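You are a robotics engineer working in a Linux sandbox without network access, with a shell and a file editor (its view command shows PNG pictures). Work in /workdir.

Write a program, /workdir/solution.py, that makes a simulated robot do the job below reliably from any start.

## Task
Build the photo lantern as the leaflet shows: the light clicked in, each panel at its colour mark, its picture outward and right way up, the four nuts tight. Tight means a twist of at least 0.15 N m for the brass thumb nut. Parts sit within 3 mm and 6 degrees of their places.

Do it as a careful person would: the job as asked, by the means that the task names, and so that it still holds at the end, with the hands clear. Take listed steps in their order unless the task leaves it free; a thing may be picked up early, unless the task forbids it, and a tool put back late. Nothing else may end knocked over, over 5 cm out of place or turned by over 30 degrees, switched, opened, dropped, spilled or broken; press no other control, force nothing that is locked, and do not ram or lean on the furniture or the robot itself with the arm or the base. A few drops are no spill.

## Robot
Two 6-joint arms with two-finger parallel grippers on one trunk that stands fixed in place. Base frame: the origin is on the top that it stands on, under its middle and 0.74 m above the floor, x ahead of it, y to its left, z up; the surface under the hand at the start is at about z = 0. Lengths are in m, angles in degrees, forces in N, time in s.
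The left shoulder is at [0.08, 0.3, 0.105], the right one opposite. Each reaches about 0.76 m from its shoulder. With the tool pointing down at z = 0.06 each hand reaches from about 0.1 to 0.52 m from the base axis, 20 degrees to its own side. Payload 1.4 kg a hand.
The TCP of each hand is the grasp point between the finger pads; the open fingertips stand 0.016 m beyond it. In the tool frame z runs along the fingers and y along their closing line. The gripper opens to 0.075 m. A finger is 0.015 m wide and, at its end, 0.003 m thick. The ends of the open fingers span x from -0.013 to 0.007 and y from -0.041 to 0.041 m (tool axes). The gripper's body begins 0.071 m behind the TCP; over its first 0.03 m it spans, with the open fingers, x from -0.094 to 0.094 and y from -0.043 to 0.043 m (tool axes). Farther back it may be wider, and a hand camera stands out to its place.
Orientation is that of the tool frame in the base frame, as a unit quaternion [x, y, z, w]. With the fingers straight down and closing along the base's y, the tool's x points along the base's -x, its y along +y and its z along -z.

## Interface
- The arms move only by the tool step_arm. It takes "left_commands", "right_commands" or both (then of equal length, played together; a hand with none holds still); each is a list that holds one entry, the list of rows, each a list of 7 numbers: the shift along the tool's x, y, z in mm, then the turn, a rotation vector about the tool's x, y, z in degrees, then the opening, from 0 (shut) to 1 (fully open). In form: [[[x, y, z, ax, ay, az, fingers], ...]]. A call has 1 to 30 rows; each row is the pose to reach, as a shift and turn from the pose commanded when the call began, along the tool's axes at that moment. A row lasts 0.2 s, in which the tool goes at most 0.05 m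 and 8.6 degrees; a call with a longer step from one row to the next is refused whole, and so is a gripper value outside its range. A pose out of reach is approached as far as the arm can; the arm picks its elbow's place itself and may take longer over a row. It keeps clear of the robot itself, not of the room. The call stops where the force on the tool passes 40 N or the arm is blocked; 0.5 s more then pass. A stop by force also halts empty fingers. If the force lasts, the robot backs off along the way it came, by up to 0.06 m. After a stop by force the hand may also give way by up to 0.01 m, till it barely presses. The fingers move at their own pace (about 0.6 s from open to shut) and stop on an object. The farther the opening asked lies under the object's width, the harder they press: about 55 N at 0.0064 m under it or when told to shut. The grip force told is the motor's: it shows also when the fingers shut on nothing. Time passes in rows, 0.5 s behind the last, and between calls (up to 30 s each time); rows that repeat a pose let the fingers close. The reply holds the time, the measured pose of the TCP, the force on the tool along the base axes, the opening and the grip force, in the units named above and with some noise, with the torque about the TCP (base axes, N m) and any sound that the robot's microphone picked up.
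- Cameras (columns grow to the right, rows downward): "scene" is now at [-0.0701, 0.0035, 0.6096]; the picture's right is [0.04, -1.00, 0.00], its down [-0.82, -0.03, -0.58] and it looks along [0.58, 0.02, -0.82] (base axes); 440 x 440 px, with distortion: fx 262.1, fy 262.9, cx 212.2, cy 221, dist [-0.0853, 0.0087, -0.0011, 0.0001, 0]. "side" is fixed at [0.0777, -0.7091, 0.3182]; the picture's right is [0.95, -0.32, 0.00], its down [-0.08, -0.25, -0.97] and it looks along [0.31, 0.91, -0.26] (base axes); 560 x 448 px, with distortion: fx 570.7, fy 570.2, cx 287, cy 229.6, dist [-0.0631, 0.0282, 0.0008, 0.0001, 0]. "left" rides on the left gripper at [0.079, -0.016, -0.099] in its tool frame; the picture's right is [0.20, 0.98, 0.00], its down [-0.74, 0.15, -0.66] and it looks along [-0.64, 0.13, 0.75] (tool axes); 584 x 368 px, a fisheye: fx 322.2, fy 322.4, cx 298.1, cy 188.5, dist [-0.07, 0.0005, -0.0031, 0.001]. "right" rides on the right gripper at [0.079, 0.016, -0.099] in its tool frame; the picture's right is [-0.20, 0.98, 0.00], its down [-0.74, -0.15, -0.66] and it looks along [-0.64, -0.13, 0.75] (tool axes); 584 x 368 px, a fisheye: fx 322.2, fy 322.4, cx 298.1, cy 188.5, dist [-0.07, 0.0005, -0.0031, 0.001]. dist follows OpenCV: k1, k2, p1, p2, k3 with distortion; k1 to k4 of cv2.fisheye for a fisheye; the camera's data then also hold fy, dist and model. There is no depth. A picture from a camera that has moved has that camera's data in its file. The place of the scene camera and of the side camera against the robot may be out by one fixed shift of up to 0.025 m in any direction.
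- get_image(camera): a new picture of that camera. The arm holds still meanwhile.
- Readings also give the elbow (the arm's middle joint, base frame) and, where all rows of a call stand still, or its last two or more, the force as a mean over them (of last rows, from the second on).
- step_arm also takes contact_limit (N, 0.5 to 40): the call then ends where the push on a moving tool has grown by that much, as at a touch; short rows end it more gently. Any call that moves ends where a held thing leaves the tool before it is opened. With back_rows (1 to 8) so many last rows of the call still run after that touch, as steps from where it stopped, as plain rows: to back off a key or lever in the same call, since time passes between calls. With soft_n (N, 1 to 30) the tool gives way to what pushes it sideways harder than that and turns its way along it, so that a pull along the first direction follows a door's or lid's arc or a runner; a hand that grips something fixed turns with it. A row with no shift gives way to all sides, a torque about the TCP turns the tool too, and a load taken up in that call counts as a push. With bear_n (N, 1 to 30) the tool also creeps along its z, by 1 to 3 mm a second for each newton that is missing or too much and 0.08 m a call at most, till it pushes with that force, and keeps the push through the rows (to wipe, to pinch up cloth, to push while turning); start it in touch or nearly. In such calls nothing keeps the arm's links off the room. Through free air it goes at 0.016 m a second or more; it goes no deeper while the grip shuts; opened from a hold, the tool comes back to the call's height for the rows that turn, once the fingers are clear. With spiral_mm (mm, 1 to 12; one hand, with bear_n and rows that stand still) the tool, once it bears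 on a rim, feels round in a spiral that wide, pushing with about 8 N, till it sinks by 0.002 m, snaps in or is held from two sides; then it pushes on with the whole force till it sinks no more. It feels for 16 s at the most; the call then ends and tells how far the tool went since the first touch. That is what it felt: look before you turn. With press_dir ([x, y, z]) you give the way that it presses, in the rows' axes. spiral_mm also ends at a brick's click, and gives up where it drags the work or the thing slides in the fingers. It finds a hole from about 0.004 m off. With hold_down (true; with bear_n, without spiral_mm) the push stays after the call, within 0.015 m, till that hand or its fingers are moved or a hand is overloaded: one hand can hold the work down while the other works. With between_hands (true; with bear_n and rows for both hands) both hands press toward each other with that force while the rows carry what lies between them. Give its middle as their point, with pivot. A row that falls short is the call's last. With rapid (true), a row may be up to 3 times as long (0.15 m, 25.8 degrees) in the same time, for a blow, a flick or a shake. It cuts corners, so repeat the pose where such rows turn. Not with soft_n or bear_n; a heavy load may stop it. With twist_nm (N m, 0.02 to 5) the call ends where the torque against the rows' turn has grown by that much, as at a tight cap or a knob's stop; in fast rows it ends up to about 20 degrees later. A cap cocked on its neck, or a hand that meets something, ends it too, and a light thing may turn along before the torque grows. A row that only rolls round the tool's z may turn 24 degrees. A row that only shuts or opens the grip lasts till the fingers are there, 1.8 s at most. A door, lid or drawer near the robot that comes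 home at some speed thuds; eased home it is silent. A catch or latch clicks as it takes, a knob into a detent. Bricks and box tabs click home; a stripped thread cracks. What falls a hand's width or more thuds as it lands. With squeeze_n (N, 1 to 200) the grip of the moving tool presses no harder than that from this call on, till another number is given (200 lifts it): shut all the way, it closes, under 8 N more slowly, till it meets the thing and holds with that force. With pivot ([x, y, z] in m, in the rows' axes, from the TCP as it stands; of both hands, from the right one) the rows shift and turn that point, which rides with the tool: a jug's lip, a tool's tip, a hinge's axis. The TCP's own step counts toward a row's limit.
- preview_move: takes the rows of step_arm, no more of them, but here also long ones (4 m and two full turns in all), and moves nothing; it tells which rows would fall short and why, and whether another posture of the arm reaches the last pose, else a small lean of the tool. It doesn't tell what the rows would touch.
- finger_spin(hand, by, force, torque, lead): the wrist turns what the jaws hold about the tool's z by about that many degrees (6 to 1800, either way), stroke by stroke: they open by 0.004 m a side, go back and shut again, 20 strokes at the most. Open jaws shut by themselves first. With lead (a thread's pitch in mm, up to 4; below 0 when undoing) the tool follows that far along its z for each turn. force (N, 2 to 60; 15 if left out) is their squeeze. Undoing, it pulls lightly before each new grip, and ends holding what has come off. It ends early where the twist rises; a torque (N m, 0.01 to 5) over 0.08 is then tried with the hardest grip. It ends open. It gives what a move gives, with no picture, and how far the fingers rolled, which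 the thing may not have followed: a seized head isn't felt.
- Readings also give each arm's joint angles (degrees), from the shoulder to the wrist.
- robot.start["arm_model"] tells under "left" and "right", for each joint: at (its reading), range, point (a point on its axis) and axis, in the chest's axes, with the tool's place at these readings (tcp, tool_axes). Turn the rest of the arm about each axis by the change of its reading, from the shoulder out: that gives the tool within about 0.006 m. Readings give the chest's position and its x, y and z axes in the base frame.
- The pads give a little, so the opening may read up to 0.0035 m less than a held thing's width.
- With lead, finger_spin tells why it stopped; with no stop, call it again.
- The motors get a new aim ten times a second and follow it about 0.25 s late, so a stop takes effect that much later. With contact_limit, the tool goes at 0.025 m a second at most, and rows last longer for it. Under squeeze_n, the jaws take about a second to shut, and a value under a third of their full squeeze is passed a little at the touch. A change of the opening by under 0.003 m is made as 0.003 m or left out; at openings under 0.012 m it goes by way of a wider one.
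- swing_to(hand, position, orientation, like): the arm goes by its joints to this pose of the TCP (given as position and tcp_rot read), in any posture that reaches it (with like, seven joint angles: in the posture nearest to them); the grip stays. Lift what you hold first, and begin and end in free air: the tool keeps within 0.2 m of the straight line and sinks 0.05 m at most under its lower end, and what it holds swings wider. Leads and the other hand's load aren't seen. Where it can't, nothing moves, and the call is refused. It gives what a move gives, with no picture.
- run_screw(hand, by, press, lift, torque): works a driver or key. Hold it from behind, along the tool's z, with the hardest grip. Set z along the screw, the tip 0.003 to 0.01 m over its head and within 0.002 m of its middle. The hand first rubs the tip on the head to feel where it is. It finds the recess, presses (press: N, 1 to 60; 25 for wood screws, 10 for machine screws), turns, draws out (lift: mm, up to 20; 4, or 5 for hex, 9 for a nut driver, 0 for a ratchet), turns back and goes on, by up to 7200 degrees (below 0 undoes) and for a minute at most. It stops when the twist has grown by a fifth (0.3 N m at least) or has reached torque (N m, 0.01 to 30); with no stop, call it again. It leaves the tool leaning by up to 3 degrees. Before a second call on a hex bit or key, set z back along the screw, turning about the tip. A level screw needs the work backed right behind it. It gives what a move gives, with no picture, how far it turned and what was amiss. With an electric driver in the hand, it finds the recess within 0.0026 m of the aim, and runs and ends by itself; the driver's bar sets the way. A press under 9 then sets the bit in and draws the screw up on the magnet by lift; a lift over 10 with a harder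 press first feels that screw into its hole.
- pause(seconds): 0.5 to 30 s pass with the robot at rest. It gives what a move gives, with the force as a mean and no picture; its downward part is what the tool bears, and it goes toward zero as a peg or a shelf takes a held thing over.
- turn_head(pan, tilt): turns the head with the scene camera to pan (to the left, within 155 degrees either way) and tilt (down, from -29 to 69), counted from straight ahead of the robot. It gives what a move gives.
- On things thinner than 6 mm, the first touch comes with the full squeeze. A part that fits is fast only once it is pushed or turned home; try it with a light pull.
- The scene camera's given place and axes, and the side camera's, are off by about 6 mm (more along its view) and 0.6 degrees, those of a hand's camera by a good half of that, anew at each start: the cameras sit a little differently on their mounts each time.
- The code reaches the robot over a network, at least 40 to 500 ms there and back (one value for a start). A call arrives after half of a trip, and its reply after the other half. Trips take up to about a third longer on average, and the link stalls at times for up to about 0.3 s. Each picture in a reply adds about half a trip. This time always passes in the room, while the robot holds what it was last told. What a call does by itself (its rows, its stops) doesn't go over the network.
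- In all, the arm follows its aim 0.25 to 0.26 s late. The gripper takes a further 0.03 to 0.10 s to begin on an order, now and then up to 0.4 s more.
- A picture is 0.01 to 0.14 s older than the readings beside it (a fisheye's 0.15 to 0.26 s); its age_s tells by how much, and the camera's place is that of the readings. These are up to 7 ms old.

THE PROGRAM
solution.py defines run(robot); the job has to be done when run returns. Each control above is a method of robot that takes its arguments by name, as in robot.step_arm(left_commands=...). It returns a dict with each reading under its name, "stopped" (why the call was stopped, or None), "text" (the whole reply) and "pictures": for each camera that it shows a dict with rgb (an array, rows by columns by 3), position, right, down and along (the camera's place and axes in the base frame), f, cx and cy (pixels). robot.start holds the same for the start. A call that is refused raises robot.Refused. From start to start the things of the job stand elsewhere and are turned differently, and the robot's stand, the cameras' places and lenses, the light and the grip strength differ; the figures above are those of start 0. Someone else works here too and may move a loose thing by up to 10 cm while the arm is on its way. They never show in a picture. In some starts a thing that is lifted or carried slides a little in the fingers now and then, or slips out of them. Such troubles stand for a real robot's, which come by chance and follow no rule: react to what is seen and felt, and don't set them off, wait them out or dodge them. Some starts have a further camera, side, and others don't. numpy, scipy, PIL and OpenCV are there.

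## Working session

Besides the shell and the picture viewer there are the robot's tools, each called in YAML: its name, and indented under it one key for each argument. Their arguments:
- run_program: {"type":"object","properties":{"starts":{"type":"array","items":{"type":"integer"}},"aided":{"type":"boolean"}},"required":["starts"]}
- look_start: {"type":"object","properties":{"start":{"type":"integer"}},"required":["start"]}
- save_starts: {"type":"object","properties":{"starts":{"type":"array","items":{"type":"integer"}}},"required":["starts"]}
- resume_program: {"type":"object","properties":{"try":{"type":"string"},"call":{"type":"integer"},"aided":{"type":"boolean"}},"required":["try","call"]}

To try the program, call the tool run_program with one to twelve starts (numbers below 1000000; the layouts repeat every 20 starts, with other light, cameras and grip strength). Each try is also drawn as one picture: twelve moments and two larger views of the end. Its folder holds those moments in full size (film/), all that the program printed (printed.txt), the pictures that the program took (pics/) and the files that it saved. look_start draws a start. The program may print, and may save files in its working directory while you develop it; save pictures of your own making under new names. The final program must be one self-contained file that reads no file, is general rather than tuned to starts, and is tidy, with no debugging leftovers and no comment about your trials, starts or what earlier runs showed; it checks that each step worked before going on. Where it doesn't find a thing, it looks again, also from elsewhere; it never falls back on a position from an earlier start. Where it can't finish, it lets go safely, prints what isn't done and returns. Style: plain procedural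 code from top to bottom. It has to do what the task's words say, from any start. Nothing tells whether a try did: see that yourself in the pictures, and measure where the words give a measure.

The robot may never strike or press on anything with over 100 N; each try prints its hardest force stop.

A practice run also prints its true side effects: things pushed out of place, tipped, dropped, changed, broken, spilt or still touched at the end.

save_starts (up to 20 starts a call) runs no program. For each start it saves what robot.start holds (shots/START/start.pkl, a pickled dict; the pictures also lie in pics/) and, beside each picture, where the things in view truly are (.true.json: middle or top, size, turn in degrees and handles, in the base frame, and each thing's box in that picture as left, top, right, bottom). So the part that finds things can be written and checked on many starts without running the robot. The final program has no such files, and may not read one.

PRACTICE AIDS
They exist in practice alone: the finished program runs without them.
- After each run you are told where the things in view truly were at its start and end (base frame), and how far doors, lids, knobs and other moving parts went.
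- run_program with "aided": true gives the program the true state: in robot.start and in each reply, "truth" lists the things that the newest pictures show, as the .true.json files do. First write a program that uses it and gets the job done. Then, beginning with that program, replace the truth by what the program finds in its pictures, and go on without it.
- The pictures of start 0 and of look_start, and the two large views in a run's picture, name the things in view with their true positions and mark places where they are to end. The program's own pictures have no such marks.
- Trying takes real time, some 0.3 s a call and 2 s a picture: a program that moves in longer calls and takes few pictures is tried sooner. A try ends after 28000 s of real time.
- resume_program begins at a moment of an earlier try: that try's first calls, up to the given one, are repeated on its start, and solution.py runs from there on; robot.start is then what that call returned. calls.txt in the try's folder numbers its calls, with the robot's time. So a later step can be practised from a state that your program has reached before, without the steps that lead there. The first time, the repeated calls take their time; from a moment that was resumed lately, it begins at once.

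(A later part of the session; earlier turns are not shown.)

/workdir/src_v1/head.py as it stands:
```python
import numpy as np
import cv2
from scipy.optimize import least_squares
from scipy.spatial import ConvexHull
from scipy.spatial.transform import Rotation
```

```bash
cd /workdir; ls; ls src; wc -l src/*.py; tail -20 /tmp/mon.txt; ps aux | head -30
```

```text
ba1.py
ba2.py
ba3.py
cal4.pkl
dev.py
env.py
fake.py
fk.sh
kcal.py
kcal2.py
kcal3.py
kcal4.py
kin.py
lg.py
mk.sh
par.py
pics
replay.py
runs
shots
solution.py
src
src_v1
start0
sv.py
t1.py
t10.py
t11.py
t12.py
t13.py
t14.py
t15.py
t16.py
t17.py
t18.py
t19.py
t2.py
t20.py
t21.py
t22.py
t23.py
t24.py
t25.py
t26.py
t27.py
t28.py
t29.py
t3.py
t30.py
t4.py
t5.py
t6.py
t7.py
t8.py
t9.py
tools_dump.py
tools_dump2.py
tr.py
view
vis0.py
arm.py
dbg.py
est.py
exp1.py
exp10.py
exp2.py
exp3.py
exp4.py
exp5.py
exp6.py
exp7.py
exp8.py
exp9.py
find.py
fit.py
geo.py
head.py
hold.py
job.py
motion0.py
nuts.py
plan.py
seek.py
shapes.py
steps.py
   187 src/arm.py
    50 src/dbg.py
   243 src/est.py
    27 src/exp1.py
    17 src/exp10.py
    23 src/exp2.py
    40 src/exp3.py
    22 src/exp4.py
    39 src/exp5.py
    18 src/exp6.py
    22 src/exp7.py
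    63 src/exp8.py
    16 src/exp9.py
   129 src/find.py
   302 src/fit.py
   100 src/geo.py
     5 src/head.py
   256 src/hold.py
    53 src/job.py
    75 src/motion0.py
   190 src/nuts.py
   233 src/plan.py
   201 src/seek.py
   170 src/shapes.py
   231 src/steps.py
  2712 total
17:42
Mem:            3984         485        3217          13         509        3498
    1 root      10 -10   67796  14952   9928 S   0.0   0.4   0:29.90 process_a+
    2 root      20   0       0      0      0 S   0.0   0.0   0:00.00 kthreadd
    3 root      20   0       0      0      0 S   0.0   0.0   0:00.00 pool_work+
    4 root       0 -20       0      0      0 I   0.0   0.0   0:00.00 kworker/R+
    5 root       0 -20       0      0      0 I   0.0   0.0   0:00.00 kworker/R+
    6 root       0 -20       0      0      0 I   0.0   0.0   0:00.00 kworker/R+
    7 root       0 -20       0      0      0 I   0.0   0.0   0:00.00 kworker/R+
    8 root       0 -20       0      0      0 I   0.0   0.0   0:00.00 kworker/R+
17:43
Mem:            3984         341        3492          13         377        3642
    1 root      10 -10   65972  13452   9928 S   0.0   0.3   0:30.05 process_a+
    2 root      20   0       0      0      0 S   0.0   0.0   0:00.00 kthreadd
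    3 root      20   0       0      0      0 S   0.0   0.0   0:00.00 pool_work+
    4 root       0 -20       0      0      0 I   0.0   0.0   0:00.00 kworker/R+
    5 root       0 -20       0      0      0 I   0.0   0.0   0:00.00 kworker/R+
    6 root       0 -20       0      0      0 I   0.0   0.0   0:00.00 kworker/R+
    7 root       0 -20       0      0      0 I   0.0   0.0   0:00.00 kworker/R+
    8 root       0 -20       0      0      0 I   0.0   0.0   0:00.00 kworker/R+
USER       PID %CPU %MEM    VSZ   RSS TTY      STAT START   TIME COMMAND
root         1  0.2  0.3  65972 13452 ?        S<Ll 14:47   0:30 /process_api --firecracker-init --addr 0.0.0.0:2024 --max-ws-buffer-size 32768 --block-local-connections --log-vsock-port 5002 --control-vsock-port 5001 --listen-vsock-port 2024 --tcp-readiness-only --auth-required
root         2  0.0  0.0      0     0 ?        S    14:47   0:00 [kthreadd]
root         3  0.0  0.0      0     0 ?        S    14:47   0:00 [pool_workqueue_release]
root         4  0.0  0.0      0     0 ?        I<   14:47   0:00 [kworker/R-rcu_gp]
root         5  0.0  0.0      0     0 ?        I<   14:47   0:00 [kworker/R-sync_wq]
root         6  0.0  0.0      0     0 ?        I<   14:47   0:00 [kworker/R-kvfree_rcu_reclaim]
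root         7  0.0  0.0      0     0 ?        I<   14:47   0:00 [kworker/R-slub_flushwq]
root         8  0.0  0.0      0     0 ?        I<   14:47   0:00 [kworker/R-netns]
root        10  0.0  0.0      0     0 ?        I<   14:47   0:00 [kworker/0:0H-kblockd]
root        13  0.0  0.0      0     0 ?        I<   14:47   0:00 [kworker/R-mm_percpu_wq]
root        14  0.0  0.0      0     0 ?        S    14:47   0:00 [ksoftirqd/0]
root        15  0.0  0.0      0     0 ?        I    14:47   0:01 [rcu_preempt]
root        16  0.0  0.0      0     0 ?        S    14:47   0:00 [rcu_exp_par_gp_kthread_worker/0]
root        17  0.0  0.0      0     0 ?        S    14:47   0:00 [rcu_exp_gp_kthread_worker]
root        18  0.0  0.0      0     0 ?        S    14:47   0:00 [migration/0]
root        19  0.0  0.0      0     0 ?        I<   14:47   0:00 [kworker/R-vmap_drain]
root        20  0.0  0.0      0     0 ?        I<   14:47   0:00 [kworker/R-vmap_drain_helpers]
root        21  0.0  0.0      0     0 ?        S    14:47   0:00 [cpuhp/0]
root        22  0.0  0.0      0     0 ?        S    14:47   0:00 [cpuhp/1]
root        23  0.0  0.0      0     0 ?        S    14:47   0:00 [migration/1]
root        24  0.0  0.0      0     0 ?        S    14:47   0:00 [ksoftirqd/1]
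root        26  0.0  0.0      0     0 ?        I<   14:47   0:00 [kworker/1:0H-kblockd]
root        27  0.0  0.0      0     0 ?        S    14:47   0:00 [kdevtmpfs]
root        28  0.0  0.0      0     0 ?        I<   14:47   0:00 [kworker/R-inet_frag_wq]
root        29  0.0  0.0      0     0 ?        I    14:47   0:00 [rcu_tasks_kthread]
root        30  0.0  0.0      0     0 ?        I    14:47   0:00 [rcu_tasks_rude_kthread]
root        31  0.0  0.0      0     0 ?        I<   14:47   0:00 [kworker/R-cgroup_pidlist_destroy]
root        32  0.0  0.0      0     0 ?        S    14:47   0:00 [kauditd]
root        33  0.0  0.0      0     0 ?        S<   14:47   0:00 [pr/ttyS0]
```

```bash
cd /workdir; cat src/exp10.py; cat src/dbg.py; cat src/job.py; cat mk.sh
```

```text
def dev_steps(steps):
    t=[o.get('tilt',0) for o in truth('nut')];b=truth('lantern base')[0]['centre']
    if max(t)>170 or (b[0]<.3 and max(t)>80): return steps[1:5]+steps[9:]
    return steps
def after_tight(name,hand,rod,first,last):
    if name not in ('nut 0','nut 1'):return
    mid=(first+last)/2+(25,0);h=ROOF_TOP
    ease(hand);set_jaws(hand,33)
    follow(hand,arc(hand,rod,h,mid+wrap(stance(hand)-mid),mid+(10,0),7,arms[hand]['goal']))
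    follow(hand,arc(hand,rod,h,mid+(10,0),mid,2,arms[hand]['goal']))
    set_jaws(hand,NUT_WIDTH-4.5 if name=='nut 0' else 0);log_stroke(hand,'closed')
    for k in range(12):
        a=(1,2,3,4,6,8,10,13,16,20,25,32)[k]
        try:follow(hand,[need(hand,at_rod(rod,h,mid[0]-a,mid[1]))])
        except Failed as e:log('FAILED',e);break
        log_stroke(hand,'a%d'%a)
    log('   after',nut_height(name,hand),nut_truth())
import pickle, os, time
np.set_printoptions(suppress=True, linewidth=220, precision=2)
DBG = {"n": 0, "last": None, "truth": None, "time": 0}
def log(*a):
    with open(DBG.get("logfile", "log.txt"), "a") as f: print(f"[{DBG['n']+DBG.get('first',0)}]", *a, file=f)
def log_reply(hand, reply):
    extra = [l for l in reply["text"].split("\n") if l and not l.startswith(("time", "left_", "right_", "chest", "head", "left joints", "right joints"))]
    if extra: log("   TEXT", extra)
def log_pic(pic):
    pic["n"] = DBG["n"] + DBG.get("first", 0)
def log_sight(name, views, z, L, share, count, good):
    log("   sight", "".join(v[0]["hand"][0] for v in views), name, "ok" if good else "BAD", f"{share:.2f} {count} z2={z@z:.1f}", (L @ z)[:6].round(1))
    for view in views:
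        if "hook" in DBG: DBG["hook"](view[0], name, view, z, good)
def truth(word):
    return [o for o in DBG["truth"] or link["robot"].start.get("truth", []) if word in o["name"]]
def nut_truth():
    return [(o['centre'][2], o.get('yaw'), o.get('tilt')) for o in truth('nut') if o['centre'][2] > .09] + [(o['centre'][:2], o['yaw']) for o in truth('lantern base')]
def log_stroke(hand, n):
    A, r = arms[hand], DBG["last"]
    u = np.linalg.solve(jacobian(hand, A["q"], PAD), (0, 0, 0, 0, 0, 1.0)); lag = A["aim"] - A["sag"] - A["q"]
    log("   stroke", n, "tz", A["torque"][2], "work %.2f" % (lag * STIFFNESS @ u), "lag6 %.2f" % lag[5], "F", A["force"], r[hand + "_gripper_force"], "gap %.1f" % A["gap"], [o.get('yaw') for o in truth('nut') if o['centre'][2] > .09])
def after_tight(*a): pass
def dev_steps(steps): return steps
class Recorder:
    def __init__(s, robot):
        s.r = robot; s.start = robot.start; s.Refused = robot.Refused
        if "hook" not in DBG: pickle.dump(dict(robot.start), open("log.pkl", "wb"))
    def __getattr__(s, k):
        def call(**kw):
            r = getattr(s.r, k)(**kw); DBG["n"] += 1
            if "time" in r: DBG["last"] = r; DBG["time"] = r["time"]
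            if r.get("truth"): DBG["truth"] = r["truth"]
            if "hook" not in DBG:
                with open("log.pkl", "ab") as f: pickle.dump((k, kw, r), f)
            return r
        return call
def checkpoint(tag):
    log("CHECKPOINT", tag, "t", DBG["time"], "cpu %.0f" % time.process_time(), time.strftime("%H:%M"))
    if "hook" in DBG: return
    pickle.dump(dict(arms=arms, belief=belief, things=things, link={k: v for k, v in link.items() if k not in ("robot", "reply")}, n=DBG["n"] + DBG.get("first", 0)), open(f"cp_{tag}.pkl", "wb"))
def restore(robot, path):
    c = pickle.load(open(path, "rb")); arms.update(c["arms"]); belief.update(c["belief"]); things.update(c["things"]); link.update(c["link"]); link["robot"] = robot; DBG["first"] = c["n"]
def main(robot):
    build(robot, [0] * 20)
def run(robot):
    rec = Recorder(robot); link["robot"] = rec
    try: main(rec); log("FINISHED", DBG["time"])
    except BaseException as e:
        import traceback; log(traceback.format_exc()); print("ENDED", repr(e)[:200])
# ---------------------------------------------------------------- the job

def regroup(name):
    """After a failure: keeps a part that is still held, or else opens the fingers and draws them off."""
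    hand = things[name]["hand"] if name in things else None
    if hand:
        try:
            check_hold(name)
            loosen(name, in_tool_axes(name, SLIDE / 3))
        except Failed:
            log("LOST", name)  #DBG
            put(name, place_of(name), np.full(6, 5.0))
            if kind_of(name) not in LOOKS:
                raise


def do_step(name, loose, fit, *where):
    """Fits a part; after a failure it looks for the part anew and tries again."""
    for attempt in range(4):
        try:
            if name in loose and not (name in things and things[name]["hand"]):
                locate(name, loose)
            fit(name, *where)
            checkpoint(name.replace(" ", "") + "t" * (fit is tighten))  #DBG
            if name in loose:
                loose.remove(name)
            return
        except Failed as trouble:
            log("FAILED", trouble)  #DBG
            if attempt == 3:
                raise
            regroup(name)


def build(robot, left):
    """Goes through the leaflet, striking from the list left what is done."""
    find_kit(robot)
    checkpoint("kit")  #DBG
    loose = ["light", "roof", *NUTS]
    panels = panels_by_colour()
    steps = [("light", fit_light)]
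    steps += [(POSTS[k], fit_post, RODS[rod]) for k, rod in ((1, 3), (2, 0), (0, 2), (3, 1))]
    steps += [(panels[colour], fit_panel, colour) for colour in ("blue", "green", "yellow", "red")]
    steps += [("roof", fit_roof)] + [(name, fit, RODS[rod]) for name, rod in zip(NUTS, (0, 3, 1, 2))
                                     for fit in (set_nut, tighten)]
    steps = dev_steps(steps)  #DBG
    for name, fit, *where in steps:
        do_step(name, loose, fit, *where)
        left.pop(0)
    for hand in HANDS:
        rest(hand)


#!/bin/bash
# mk.sh file... : dev build
cd /workdir/src; cat head.py geo.py fit.py shapes.py arm.py est.py plan.py find.py seek.py hold.py steps.py nuts.py $(ls job.py 2>/dev/null) dbg.py > ../solution.py; cd ..; [ -n "$1" ] && cat "$@" >> solution.py
```

```bash
cd /workdir; pkill -f mon.txt; cat src/head.py src/geo.py src/arm.py src/est.py
```

```text
import numpy as np
import cv2
from scipy.optimize import linear_sum_assignment
from scipy.spatial import ConvexHull
from scipy.spatial.transform import Rotation
# ---------------------------------------------------------------- poses and cameras

def rot(v):
    """Rotation matrix of a rotation vector in degrees."""
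    return cv2.Rodrigues(np.radians(np.asarray(v, float)))[0]


def rvec(R):
    """Rotation vector, in degrees, of a rotation matrix or a pose."""
    R = R[:3, :3]
    twice_sine = np.array([R[2, 1] - R[1, 2], R[0, 2] - R[2, 0], R[1, 0] - R[0, 1]])
    size = np.sqrt(twice_sine @ twice_sine)
    if size < 1e-4 and R.trace() < 0:
        return np.degrees(cv2.Rodrigues(R)[0].ravel())
    return twice_sine * np.degrees(np.arctan2(size, R.trace() - 1)) / max(size, 1e-15)


def pose(p=(0, 0, 0), R=None):
    T = np.eye(4)
    T[:3, 3] = p
    if R is not None:
        T[:3, :3] = R[:3, :3]
    return T


def inv(T):
    return pose(-T[:3, :3].T @ T[:3, 3], T[:3, :3].T)


def turn(yaw):
    return rot((0, 0, yaw))


def nudge(x):
    """Pose of six numbers: a shift in mm and a rotation vector in degrees."""
    return pose(x[:3], rot(x[3:6]))


def six(T):
    return np.r_[T[:3, 3], rvec(T)]


def carry(T, P):
    return np.asarray(P, float) @ T[:3, :3].T + T[:3, 3]


def unit(v):
    return v / (np.linalg.norm(v, axis=-1, keepdims=True) + 1e-12)


def wrap(angle, period=360.0):
    return (angle + period / 2) % period - period / 2


def heading(way):
    return np.degrees(np.arctan2(way[1], way[0]))


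def tilt_of(T):
    return np.degrees(np.arccos(np.clip(T[2, 2], -1, 1)))


def stated_pose(pic):
    axes = np.array([pic["right"], pic["down"], pic["along"]], float).T
    return pose(np.array(pic["position"]) * 1000, Rotation.from_matrix(axes).as_matrix())


def project(pic, X):
    """Pixels of points given in the camera's frame."""
    k = pic["dist"]
    if pic["model"] == "fisheye":
        r = np.hypot(X[..., 0], X[..., 1]) + 1e-9
        t = np.minimum(np.arctan2(r, X[..., 2]), 1.5)
        t2 = t * t
        s = t * (1 + t2 * (k[0] + t2 * (k[1] + t2 * (k[2] + t2 * k[3])))) / r
        x, y = X[..., 0] * s, X[..., 1] * s
    else:
        z = np.maximum(X[..., 2], 1e-3)
        a, b = X[..., 0] / z, X[..., 1] / z
        r2 = np.minimum(a * a + b * b, 3.0)
        s = 1 + r2 * (k[0] + r2 * (k[1] + r2 * k[4]))
        x = a * s + 2 * k[2] * a * b + k[3] * (r2 + 2 * a * a)
        y = b * s + k[2] * (r2 + 2 * b * b) + 2 * k[3] * a * b
    return np.stack([pic["cx"] + pic["f"] * x, pic["cy"] + pic["fy"] * y], -1)


def rays(pic, uv):
    """Unit rays, in the camera's frame, through pixels."""
    K = np.array([[pic["f"], 0, pic["cx"]], [0, pic["fy"], pic["cy"]], [0, 0, 1.0]])
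    undistort = cv2.fisheye.undistortPoints if pic["model"] == "fisheye" else cv2.undistortPoints
    flat = undistort(np.array(uv, float).reshape(-1, 1, 2), K, np.array(pic["dist"], float))[:, 0]
    return unit(np.c_[flat, np.ones(len(flat))])


def sample(image, uv):
    """Image values at an array (rows, columns, 2) of pixels."""
    uv = np.clip(uv, -50, 5000).astype(np.float32)
    return cv2.remap(image, uv[..., 0], uv[..., 1], cv2.INTER_LINEAR, borderMode=cv2.BORDER_REPLICATE)


# ---------------------------------------------------------------- the arms

HANDS = ("left", "right")
SIDE_OF = {"left": 1, "right": -1}
JOINTS = [0, 1, 3, 4, 5, 6]
# For each joint: its play and its lag from friction (degrees), the give of its link (degrees per N m)
# and the stiffness of its drive (N m per degree).
BACKLASH = np.array([0.13, 0.02, 0.01, 0.01, 0.06, 0.02])
FRICTION = np.array([0.2, 0.3, 0.2, 0.22, 0.22, 0.22])
FLEX = np.array([0, 0.06, 0.14, 0.1, 0.54, 0.49])
STIFFNESS = np.array([1.3, 1.3, 1.3, 0.14, 0.14, 0.14])
OPEN = 75.0

arms = {}
link = {}


class Failed(Exception):
    """A step that could not be done."""


def other(hand):
    return "left" if hand == "right" else "right"


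def read_pose(reply, hand):
    return pose(np.array(reply[hand + "_position"]) * 1000, Rotation.from_quat(reply[hand + "_tcp_rot"]).as_matrix())


def set_up_arms(robot):
    link["robot"] = robot
    link["heard"] = ""
    start = robot.start
    for hand in HANDS:
        model = start["arm_model"][hand]
        home = pose(read_pose(start, hand)[:3, 3], Rotation.from_matrix(np.array(model["tool_axes"]).T).as_matrix())
        at = np.array(model["at"])[JOINTS]
        arms[hand] = {
            "at": at, "home": home, "limits": np.array(model["range"])[JOINTS],
            "points": (np.array(model["point"])[JOINTS] - model["tcp"]) * 1000 + home[:3, 3],
            "axes": unit(np.array(model["axis"])[JOINTS]),
            "mount": inv(home) @ stated_pose(start["pictures"][hand]), "seen_from": home,
            "q": at.copy(), "aim": at.copy(), "goal": at.copy(), "slack": at.copy(), "sag": np.zeros(6),
            "jaws": OPEN, "gap": start[hand + "_opening"] * 1000}


def chain(hand, q):
    """The tool's pose in the robot's frame at joint angles q, with the joints' points and axes."""
    arm = arms[hand]
    R, shift, points, axes = np.eye(3), np.zeros(3), [], []
    for point, axis, spin in zip(arm["points"], arm["axes"], arm["axes"] * np.radians(q - arm["at"])[:, None]):
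        points.append(R @ point + shift)
        axes.append(R @ axis)
        R = R @ cv2.Rodrigues(spin)[0]
        shift = points[-1] - R @ point
    return pose(shift, R) @ arm["home"], np.array(points), np.array(axes)


def jacobian(hand, q, tip=(0, 0, 0)):
    """Shift of a point of the tool (mm) and its turn (degrees) for each degree of each joint."""
    T, points, axes = chain(hand, q)
    return np.vstack([np.radians(np.cross(axes, carry(T, tip) - points)).T, axes.T])


def difference(T, now):
    return np.r_[T[:3, 3] - now[:3, 3], rvec(T[:3, :3] @ now[:3, :3].T)]


def solve(hand, forward, T, q):
    """Joint angles near q at which forward(q) is T, and their margin to the joints' ends."""
    q = np.array(q, float)
    weight = np.array([1, 1, 1, 3, 3, 3])
    for _ in range(25):
        miss = difference(T, forward(q)) * weight
        if np.abs(miss).max() < 0.01:
            limits = arms[hand]["limits"]
            return q, np.minimum(q - limits[:, 0], limits[:, 1] - q).min()
        J = jacobian(hand, q) * weight[:, None]
        step = np.linalg.solve(J.T @ J + 1e-3 * np.eye(6), J.T @ miss)
        q += step * min(1, 25 / np.abs(step).max())
    return q, -180.0


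def note_joints(hand, q):
    """Takes in joint readings; behind each, the link stays put until its play is used up."""
    arms[hand]["q"] = q
    arms[hand]["slack"] = np.clip(arms[hand]["slack"], q - BACKLASH, q + BACKLASH)


def note_reply(reply):
    """Blends the rounded readings of the tool's pose and of the joints."""
    weight = np.array([14, 14, 14, 28, 28, 28])
    for hand in HANDS:
        q = np.array(reply[hand + "_joint angles"])[JOINTS]
        J = jacobian(hand, q) * weight[:, None]
        miss = difference(read_pose(reply, hand), chain(hand, q)[0]) * weight
        note_joints(hand, q + np.linalg.solve(J.T @ J + 25 ** 2 * np.eye(6), J.T @ miss))
        arms[hand]["gap"] = reply[hand + "_opening"] * 1000
        arms[hand]["force"] = np.array(reply[hand + "_contact_force"])
        arms[hand]["torque"] = np.array(reply[hand + "_ft_torque"])
    link["heard"] += reply["text"]
    return reply


def take_up_aim(hand):
    """After a stop the commanded pose is unknown, so it is set anew to where the arm is."""
    arm = arms[hand]
    arm["aim"], arm["goal"] = arm["q"].copy(), arm["q"].copy()
    T = chain(hand, arm["aim"])[0]
    try:
        note_reply(link["robot"].swing_to(hand=hand, position=(T[:3, 3] / 1000).tolist(),
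                                          orientation=Rotation.from_matrix(T[:3, :3]).as_quat().tolist(),
                                          like=np.insert(arm["aim"], 2, 0).tolist()))
    except link["robot"].Refused:
        arm["aim"] = arm["q"] + arm["sag"]
    log("   took up aim", arm["aim"] - arm["q"])  #DBG


def play(hand, aims, jaws=None, **options):
    """Sends joint aims as rows, with one opening (mm) or one for each row."""
    arm = arms[hand]
    jaws = np.broadcast_to(arm["jaws"] if jaws is None else jaws, len(aims))
    while len(aims):
        back = inv(chain(hand, arm["aim"])[0])
        moves = np.array([six(back @ chain(hand, q)[0]) for q in aims[:30]])
        turns = np.r_[np.linalg.norm(np.diff(moves[:, 3:], axis=0), axis=1), np.inf]
        n = 1 + np.argmax(turns > (25 if options.get("rapid") else 8.5))
        part, aims, gaps, jaws = aims[:n], aims[n:], jaws[:n], jaws[n:]
        rows = np.c_[moves[:n], np.clip(gaps / OPEN, 0, 1)].tolist()
        try:
            reply = link["robot"].step_arm(**{hand + "_commands": [rows]}, **options)
        except link["robot"].Refused as reason:
            arm["goal"] = arm["aim"] - arm["sag"]
            raise Failed("a move of the %s arm was refused: %s" % (hand, reason))
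        held_back = arm["aim"] - arm["q"]
        held_back -= np.clip(held_back, -3 * FRICTION, 3 * FRICTION)
        for q in part[:-1]:
            note_joints(hand, np.clip(arm["q"], q - held_back - FRICTION, q - held_back + FRICTION))
        note_reply(reply)
        arm["aim"], arm["jaws"] = np.array(part[-1]), gaps[-1]
        log_reply(hand, reply)  #DBG
        if reply["stopped"] or "out of reach" in reply["text"]:
            take_up_aim(hand)
            raise Failed("the %s arm was stopped: %s" % (hand, reply["stopped"] or "out of reach"))


def in_rows(hand, start, aims, shift=40.0, spin=7.5):
    """The aims, with others put between them wherever a step is too long for one row."""
    rows, before = [], chain(hand, start)[0]
    for q in aims:
        after = chain(hand, q)[0]
        step = difference(after, before)
        n = int(max(np.linalg.norm(step[:3]) / shift, np.linalg.norm(step[3:]) / spin)) + 1
        rows += list(np.linspace(start, q, n + 1)[1:])
        start, before = q, after
    return rows


def lead_along(hand, path):
    """Aims that take the joints along a path, leading each by its play and by what friction and load hold it back."""
    arm = arms[hand]
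    last = arm["goal"]
    lead = np.clip(arm["aim"] - last - arm["sag"], -FRICTION, FRICTION)
    trail = first_trail = arm["slack"] - arm["q"]
    aims = []
    for q in path:
        lead = np.clip(lead + 2 * (q - last), -FRICTION, FRICTION)
        trail = np.clip(trail - 2 * (q - last), -BACKLASH, BACKLASH)
        arm["goal"], last = q + first_trail - trail, q
        aims.append(np.clip(arm["goal"] + lead + arm["sag"], arm["limits"][:, 0] + 0.3, arm["limits"][:, 1] - 0.3))
    return aims


def follow(hand, path, jaws=None):
    play(hand, in_rows(hand, arms[hand]["aim"], lead_along(hand, path + path[-1:])), jaws)


def learn_sag(hand, gain=0.6):
    """After a move through free air: what the joints still lack is put down to the load."""
    arm = arms[hand]
    arm["sag"] += gain * np.clip(arm["goal"] - arm["q"], -1, 1)


def set_jaws(hand, gap, **options):
    play(hand, [arms[hand]["aim"]] * 3, gap, **options)


# ---------------------------------------------------------------- what is known of arms and things

# One Gaussian holds the kit's place, each arm's errors and every part's pose, six numbers to a block.
belief = {"x": np.zeros(0), "P": np.zeros((0, 0)), "blocks": {}}
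things = {}
FINGERS, WRIST, JOINT = {1: finger_shape(1), -1: finger_shape(-1)}, wrist_shape(), joint_shape()
CAMERAS = {"left": camera_shape(-17), "right": camera_shape(17)}
DRIFT = np.array([0.4, 0.4, 0.4, 0.12, 0.12, 0.12])


def reset_block(name, sigma):
    """Gives a block (a new one if need be) the value zero and this spread or covariance."""
    if name not in belief["blocks"]:
        n = len(belief["x"])
        belief["blocks"][name] = slice(n, n + 6)
        belief["x"] = np.pad(belief["x"], (0, 6))
        belief["P"] = np.pad(belief["P"], (0, 6))
    block = belief["blocks"][name]
    belief["x"][block] = 0
    belief["P"][block, :] = 0
    belief["P"][:, block] = 0
    loosen(name, sigma)


def loosen(name, sigma):
    block = belief["blocks"][name]
    belief["P"][block, block] += np.diag(np.square(sigma)) if np.ndim(sigma) == 1 else sigma


def value(name, x=None):
    return (belief["x"] if x is None else x)[belief["blocks"][name]]


def spread(name):
    return np.sqrt(np.diag(belief["P"])[belief["blocks"][name]])


def set_up_belief(kit):
    link["kit"] = kit
    reset_block("kit", (15, 15, 0.5, 0.1, 0.1, 2))
    for hand in HANDS:
        reset_block(hand + " mount", (4, 3, 5, 0.3, 0.3, 0.3))
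        reset_block(hand + " joints", (0.7, 0.7, 0.7, 3.5, 3, 3))
        reset_block(hand + " foot", (3, 3, 3, 0.4, 0.8, 0.4))
        reset_block(hand + " drift", DRIFT)


def from_robot(x=None):
    """The robot's frame, seen from the kit's."""
    return inv(link["kit"] @ nudge(value("kit", x)))


def tool_at(hand, q, x=None):
    """Where the tool truly is, in the kit's frame, when the joints read q."""
    arm = arms[hand]
    T, points, axes = chain(hand, q)
    centres = np.array([(points[1] + points[2]) / 2, (points[2] + points[3]) / 2, points[4], carry(T, (0, 0, -100))])
    weights = np.array([1.2, 1.0, 0.6, 0.8]) * 9.81e-3
    load = np.zeros(6)
    for j in range(1, 6):
        lever = weights[min(j - 1, 3):] @ (centres[min(j - 1, 3):] - points[j])
        load[j] = axes[j, 1] * lever[0] - axes[j, 0] * lever[1]
    offsets = value(hand + " joints", x)
    true = chain(hand, q + offsets + arm["slack"] - arm["q"] + FLEX * load)[0]
    true[:3, 3] += arm["home"][:3, 3] - chain(hand, arm["at"] + offsets)[0][:3, 3]
    return nudge(value(hand + " foot", x)) @ from_robot(x) @ true @ nudge(value(hand + " drift", x))


def tool(hand, x=None):
    return tool_at(hand, arms[hand]["q"], x)


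def mount_of(hand, x=None):
    mount, error = arms[hand]["mount"], value(hand + " mount", x)
    return pose(mount[:3, 3] + error[:3], rot(error[3:]) @ mount[:3, :3])


def put(name, T, sigma, hand=None, shape=None, middle=None):
    """Sets a thing's pose: in the kit's frame, or in the frame of the tool that holds it."""
    thing = things.setdefault(name, {"middle": np.zeros(3)})
    thing.update(pose=T, hand=hand)
    if shape is not None:
        thing["shape"] = shape
    if middle is not None:
        thing["middle"] = np.array(middle, float)
    reset_block(name, sigma)


def in_holder(name, x=None):
    thing = things[name]
    return thing["pose"] @ pose(thing["middle"]) @ nudge(value(name, x)) @ pose(-thing["middle"])


def place_of(name, x=None):
    hand = things[name]["hand"]
    return tool(hand, x) @ in_holder(name, x) if hand else in_holder(name, x)


def in_camera(hand, name, x=None):
    if things[name]["hand"] == hand:
        return inv(mount_of(hand, x)) @ in_holder(name, x)
    return inv(tool(hand, x) @ mount_of(hand, x)) @ place_of(name, x)


def arm_parts(hand, q, gap):
    """The shapes and poses of an arm's fingers, wrist, camera, last joints and forearm."""
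    T = tool_at(hand, q)
    joints = carry(from_robot(), chain(hand, q)[1])
    balls = [joints[4], joints[3], (2 * joints[3] + joints[2]) / 3, (joints[3] + 2 * joints[2]) / 3]
    parts = [(CAMERAS[hand], T), (WRIST, T)] + [(FINGERS[s], T @ pose((0, s * gap / 2, 0))) for s in (1, -1)]
    return parts + [(JOINT, pose(ball)) for ball in balls]


def blockers_for(hand, q=None):
    """Everything that can stand in the way of a hand's camera, by name, posed in that camera."""
    q = arms[hand]["q"] if q is None else q
    T = tool_at(hand, q)
    parts = arm_parts(hand, q, arms[hand]["gap"])[1:4]
    parts += arm_parts(other(hand), arms[other(hand)]["q"], arms[other(hand)]["gap"])
    parts = dict(enumerate(parts))
    for name, thing in things.items():
        parts[name] = (thing["shape"], T @ in_holder(name) if thing["hand"] == hand else place_of(name))
    back = inv(T @ mount_of(hand))
    return {name: (shape, back @ T) for name, (shape, T) in parts.items()}


def all_but(parts, *names):
    return [part for name, part in parts.items() if name not in names]


def look(hand):
    """A picture of a hand's camera at rest; the unmodelled part of the arm's error fades with the way gone."""
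    arm = arms[hand]
    for _ in range(3):
        before = chain(hand, arm["q"])[0]
        pic = dict(link["robot"].get_image(camera=hand)["pictures"][hand], hand=hand)
        now = stated_pose(pic) @ inv(arm["mount"])
        note_joints(hand, solve(hand, lambda q: chain(hand, q)[0], now, arm["q"])[0])
        if np.linalg.norm((now - before)[:3, 3]) < 0.8:
            break
        log("   retake", np.linalg.norm((now - before)[:3, 3]))  #DBG
    gone = difference(now, arm["seen_from"])
    arm["seen_from"] = now
    keep = np.exp(-0.15 - np.linalg.norm(gone[:3]) / 150 - np.linalg.norm(gone[3:]) / 50)
    block = belief["blocks"][hand + " drift"]
    belief["x"][block] *= keep
    belief["P"][block, :] *= keep
    belief["P"][:, block] *= keep
    loosen(hand + " drift", DRIFT * np.sqrt(1 - keep ** 2))
    log_pic(pic)  #DBG
    return pic


def linearise(measure, names):
    """The slope of measure(x) over the named blocks."""
    x = belief["x"]
    first = measure(x)
    H = np.zeros((len(first), len(x)))
    for name in names:
        for k in range(len(x))[belief["blocks"][name]]:
            moved = x.copy()
            moved[k] += 0.01
            H[:, k] = (measure(moved) - first) / 0.01
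    return H


def condition(H, S, change, after):
    """Takes in that a measure with slope H and covariance S is now known to differ by change, within after."""
    gain = belief["P"] @ H.T @ np.linalg.inv(S)
    belief["x"] = belief["x"] + gain @ change
    P = belief["P"] - gain @ (S - after) @ gain.T
    belief["P"] = (P + P.T) / 2


def blocks_between(hand, name):
    names = [hand + " mount", name]
    holder = things[name]["hand"]
    if holder != hand:
        names += ["kit"] + [h + part for h in (hand, holder) if h for part in (" joints", " foot", " drift")]
    return names


def match(shots, name):
    """Fits a thing to pictures, each given with what blocks its view.

    Returns the share of its edges found (0 if too few), and what that would teach."""
    shape, middle = things[name]["shape"], pose(things[name]["middle"])
    hands = [pic["hand"] for pic, _ in shots]
    expected = [in_camera(hand, name) @ middle for hand in hands]
    H = np.vstack([linearise(lambda x: six(inv(T) @ in_camera(hand, name, x) @ middle), blocks_between(hand, name))
                   for hand, T in zip(hands, expected)])
    S = H @ belief["P"] @ H.T + np.diag([0.1, 0.1, 0.1, 0.08, 0.08, 0.08] * len(shots)) ** 2
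    for k, T in enumerate(expected):
        depth = inv(T)[:3, 3] * (0.25 + np.linalg.norm(T[:3, 3]) / 1000) / (2 * shape["radius"])
        S[6 * k:6 * k + 3, 6 * k:6 * k + 3] += np.outer(depth, depth)
    L = np.linalg.cholesky(S)
    views = [(pic, shape, lambda z, T=T, rows=rows: T @ nudge(rows @ z) @ inv(middle), blockers)
             for (pic, blockers), T, rows in zip(shots, expected, np.split(L, len(shots)))]
    z, cov, share, count = fit(views, np.ones(len(L)), wide=True)
    good = share >= 0.5 and count >= 12 and z @ z < 45
    log_sight(name, views, z, L, share, count, good)  #DBG
    return share * good, (H, S, L @ z, L @ cov @ L.T)


def sight(pics, name, doubt=None):
    """Takes in where pictures show a thing; it may also have moved by doubt, if that fits clearly better.

    Returns the share of its edges found, 0 if it isn't there, and None if it is out of view."""
    shots = [(pic, all_but(blockers_for(pic["hand"]), name)) for pic in pics]
    shots = [(pic, blockers) for pic, blockers in shots
             if len(visible_pieces(pic, things[name]["shape"], in_camera(pic["hand"], name), blockers)) >= 16]
    if not shots:
        return None
    share, lesson = match(shots, name)
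    if doubt is not None and share < 0.93:
        before = belief["P"].copy()
        loosen(name, doubt)
        moved, other_lesson = match(shots, name)
        if moved > share + (0.06 if len(shots) > 1 else 0.12):
            log("   MOVED", name, other_lesson[2][:6])  #DBG
            condition(*other_lesson)
            loosen(name, np.asarray(doubt) * 0.3 ** np.ndim(doubt))
            share, lesson = match(shots, name)
        else:
            belief["P"] = before
    if share:
        condition(*lesson)
    return share


def observe(hands, *names, doubt=None):
    """Takes pictures, finds the cameras' places from the board and the base, and then sights the named things.

    The first of them may have moved by doubt; tells how well that one was seen."""
    pics = [look(hand) for hand in hands]
    for name in ("board", "base"):
        for pic in pics:
            sight([pic], name)
    for name in names[1:]:
        sight(pics, name)
    return sight(pics, names[0], doubt) if names else None
```

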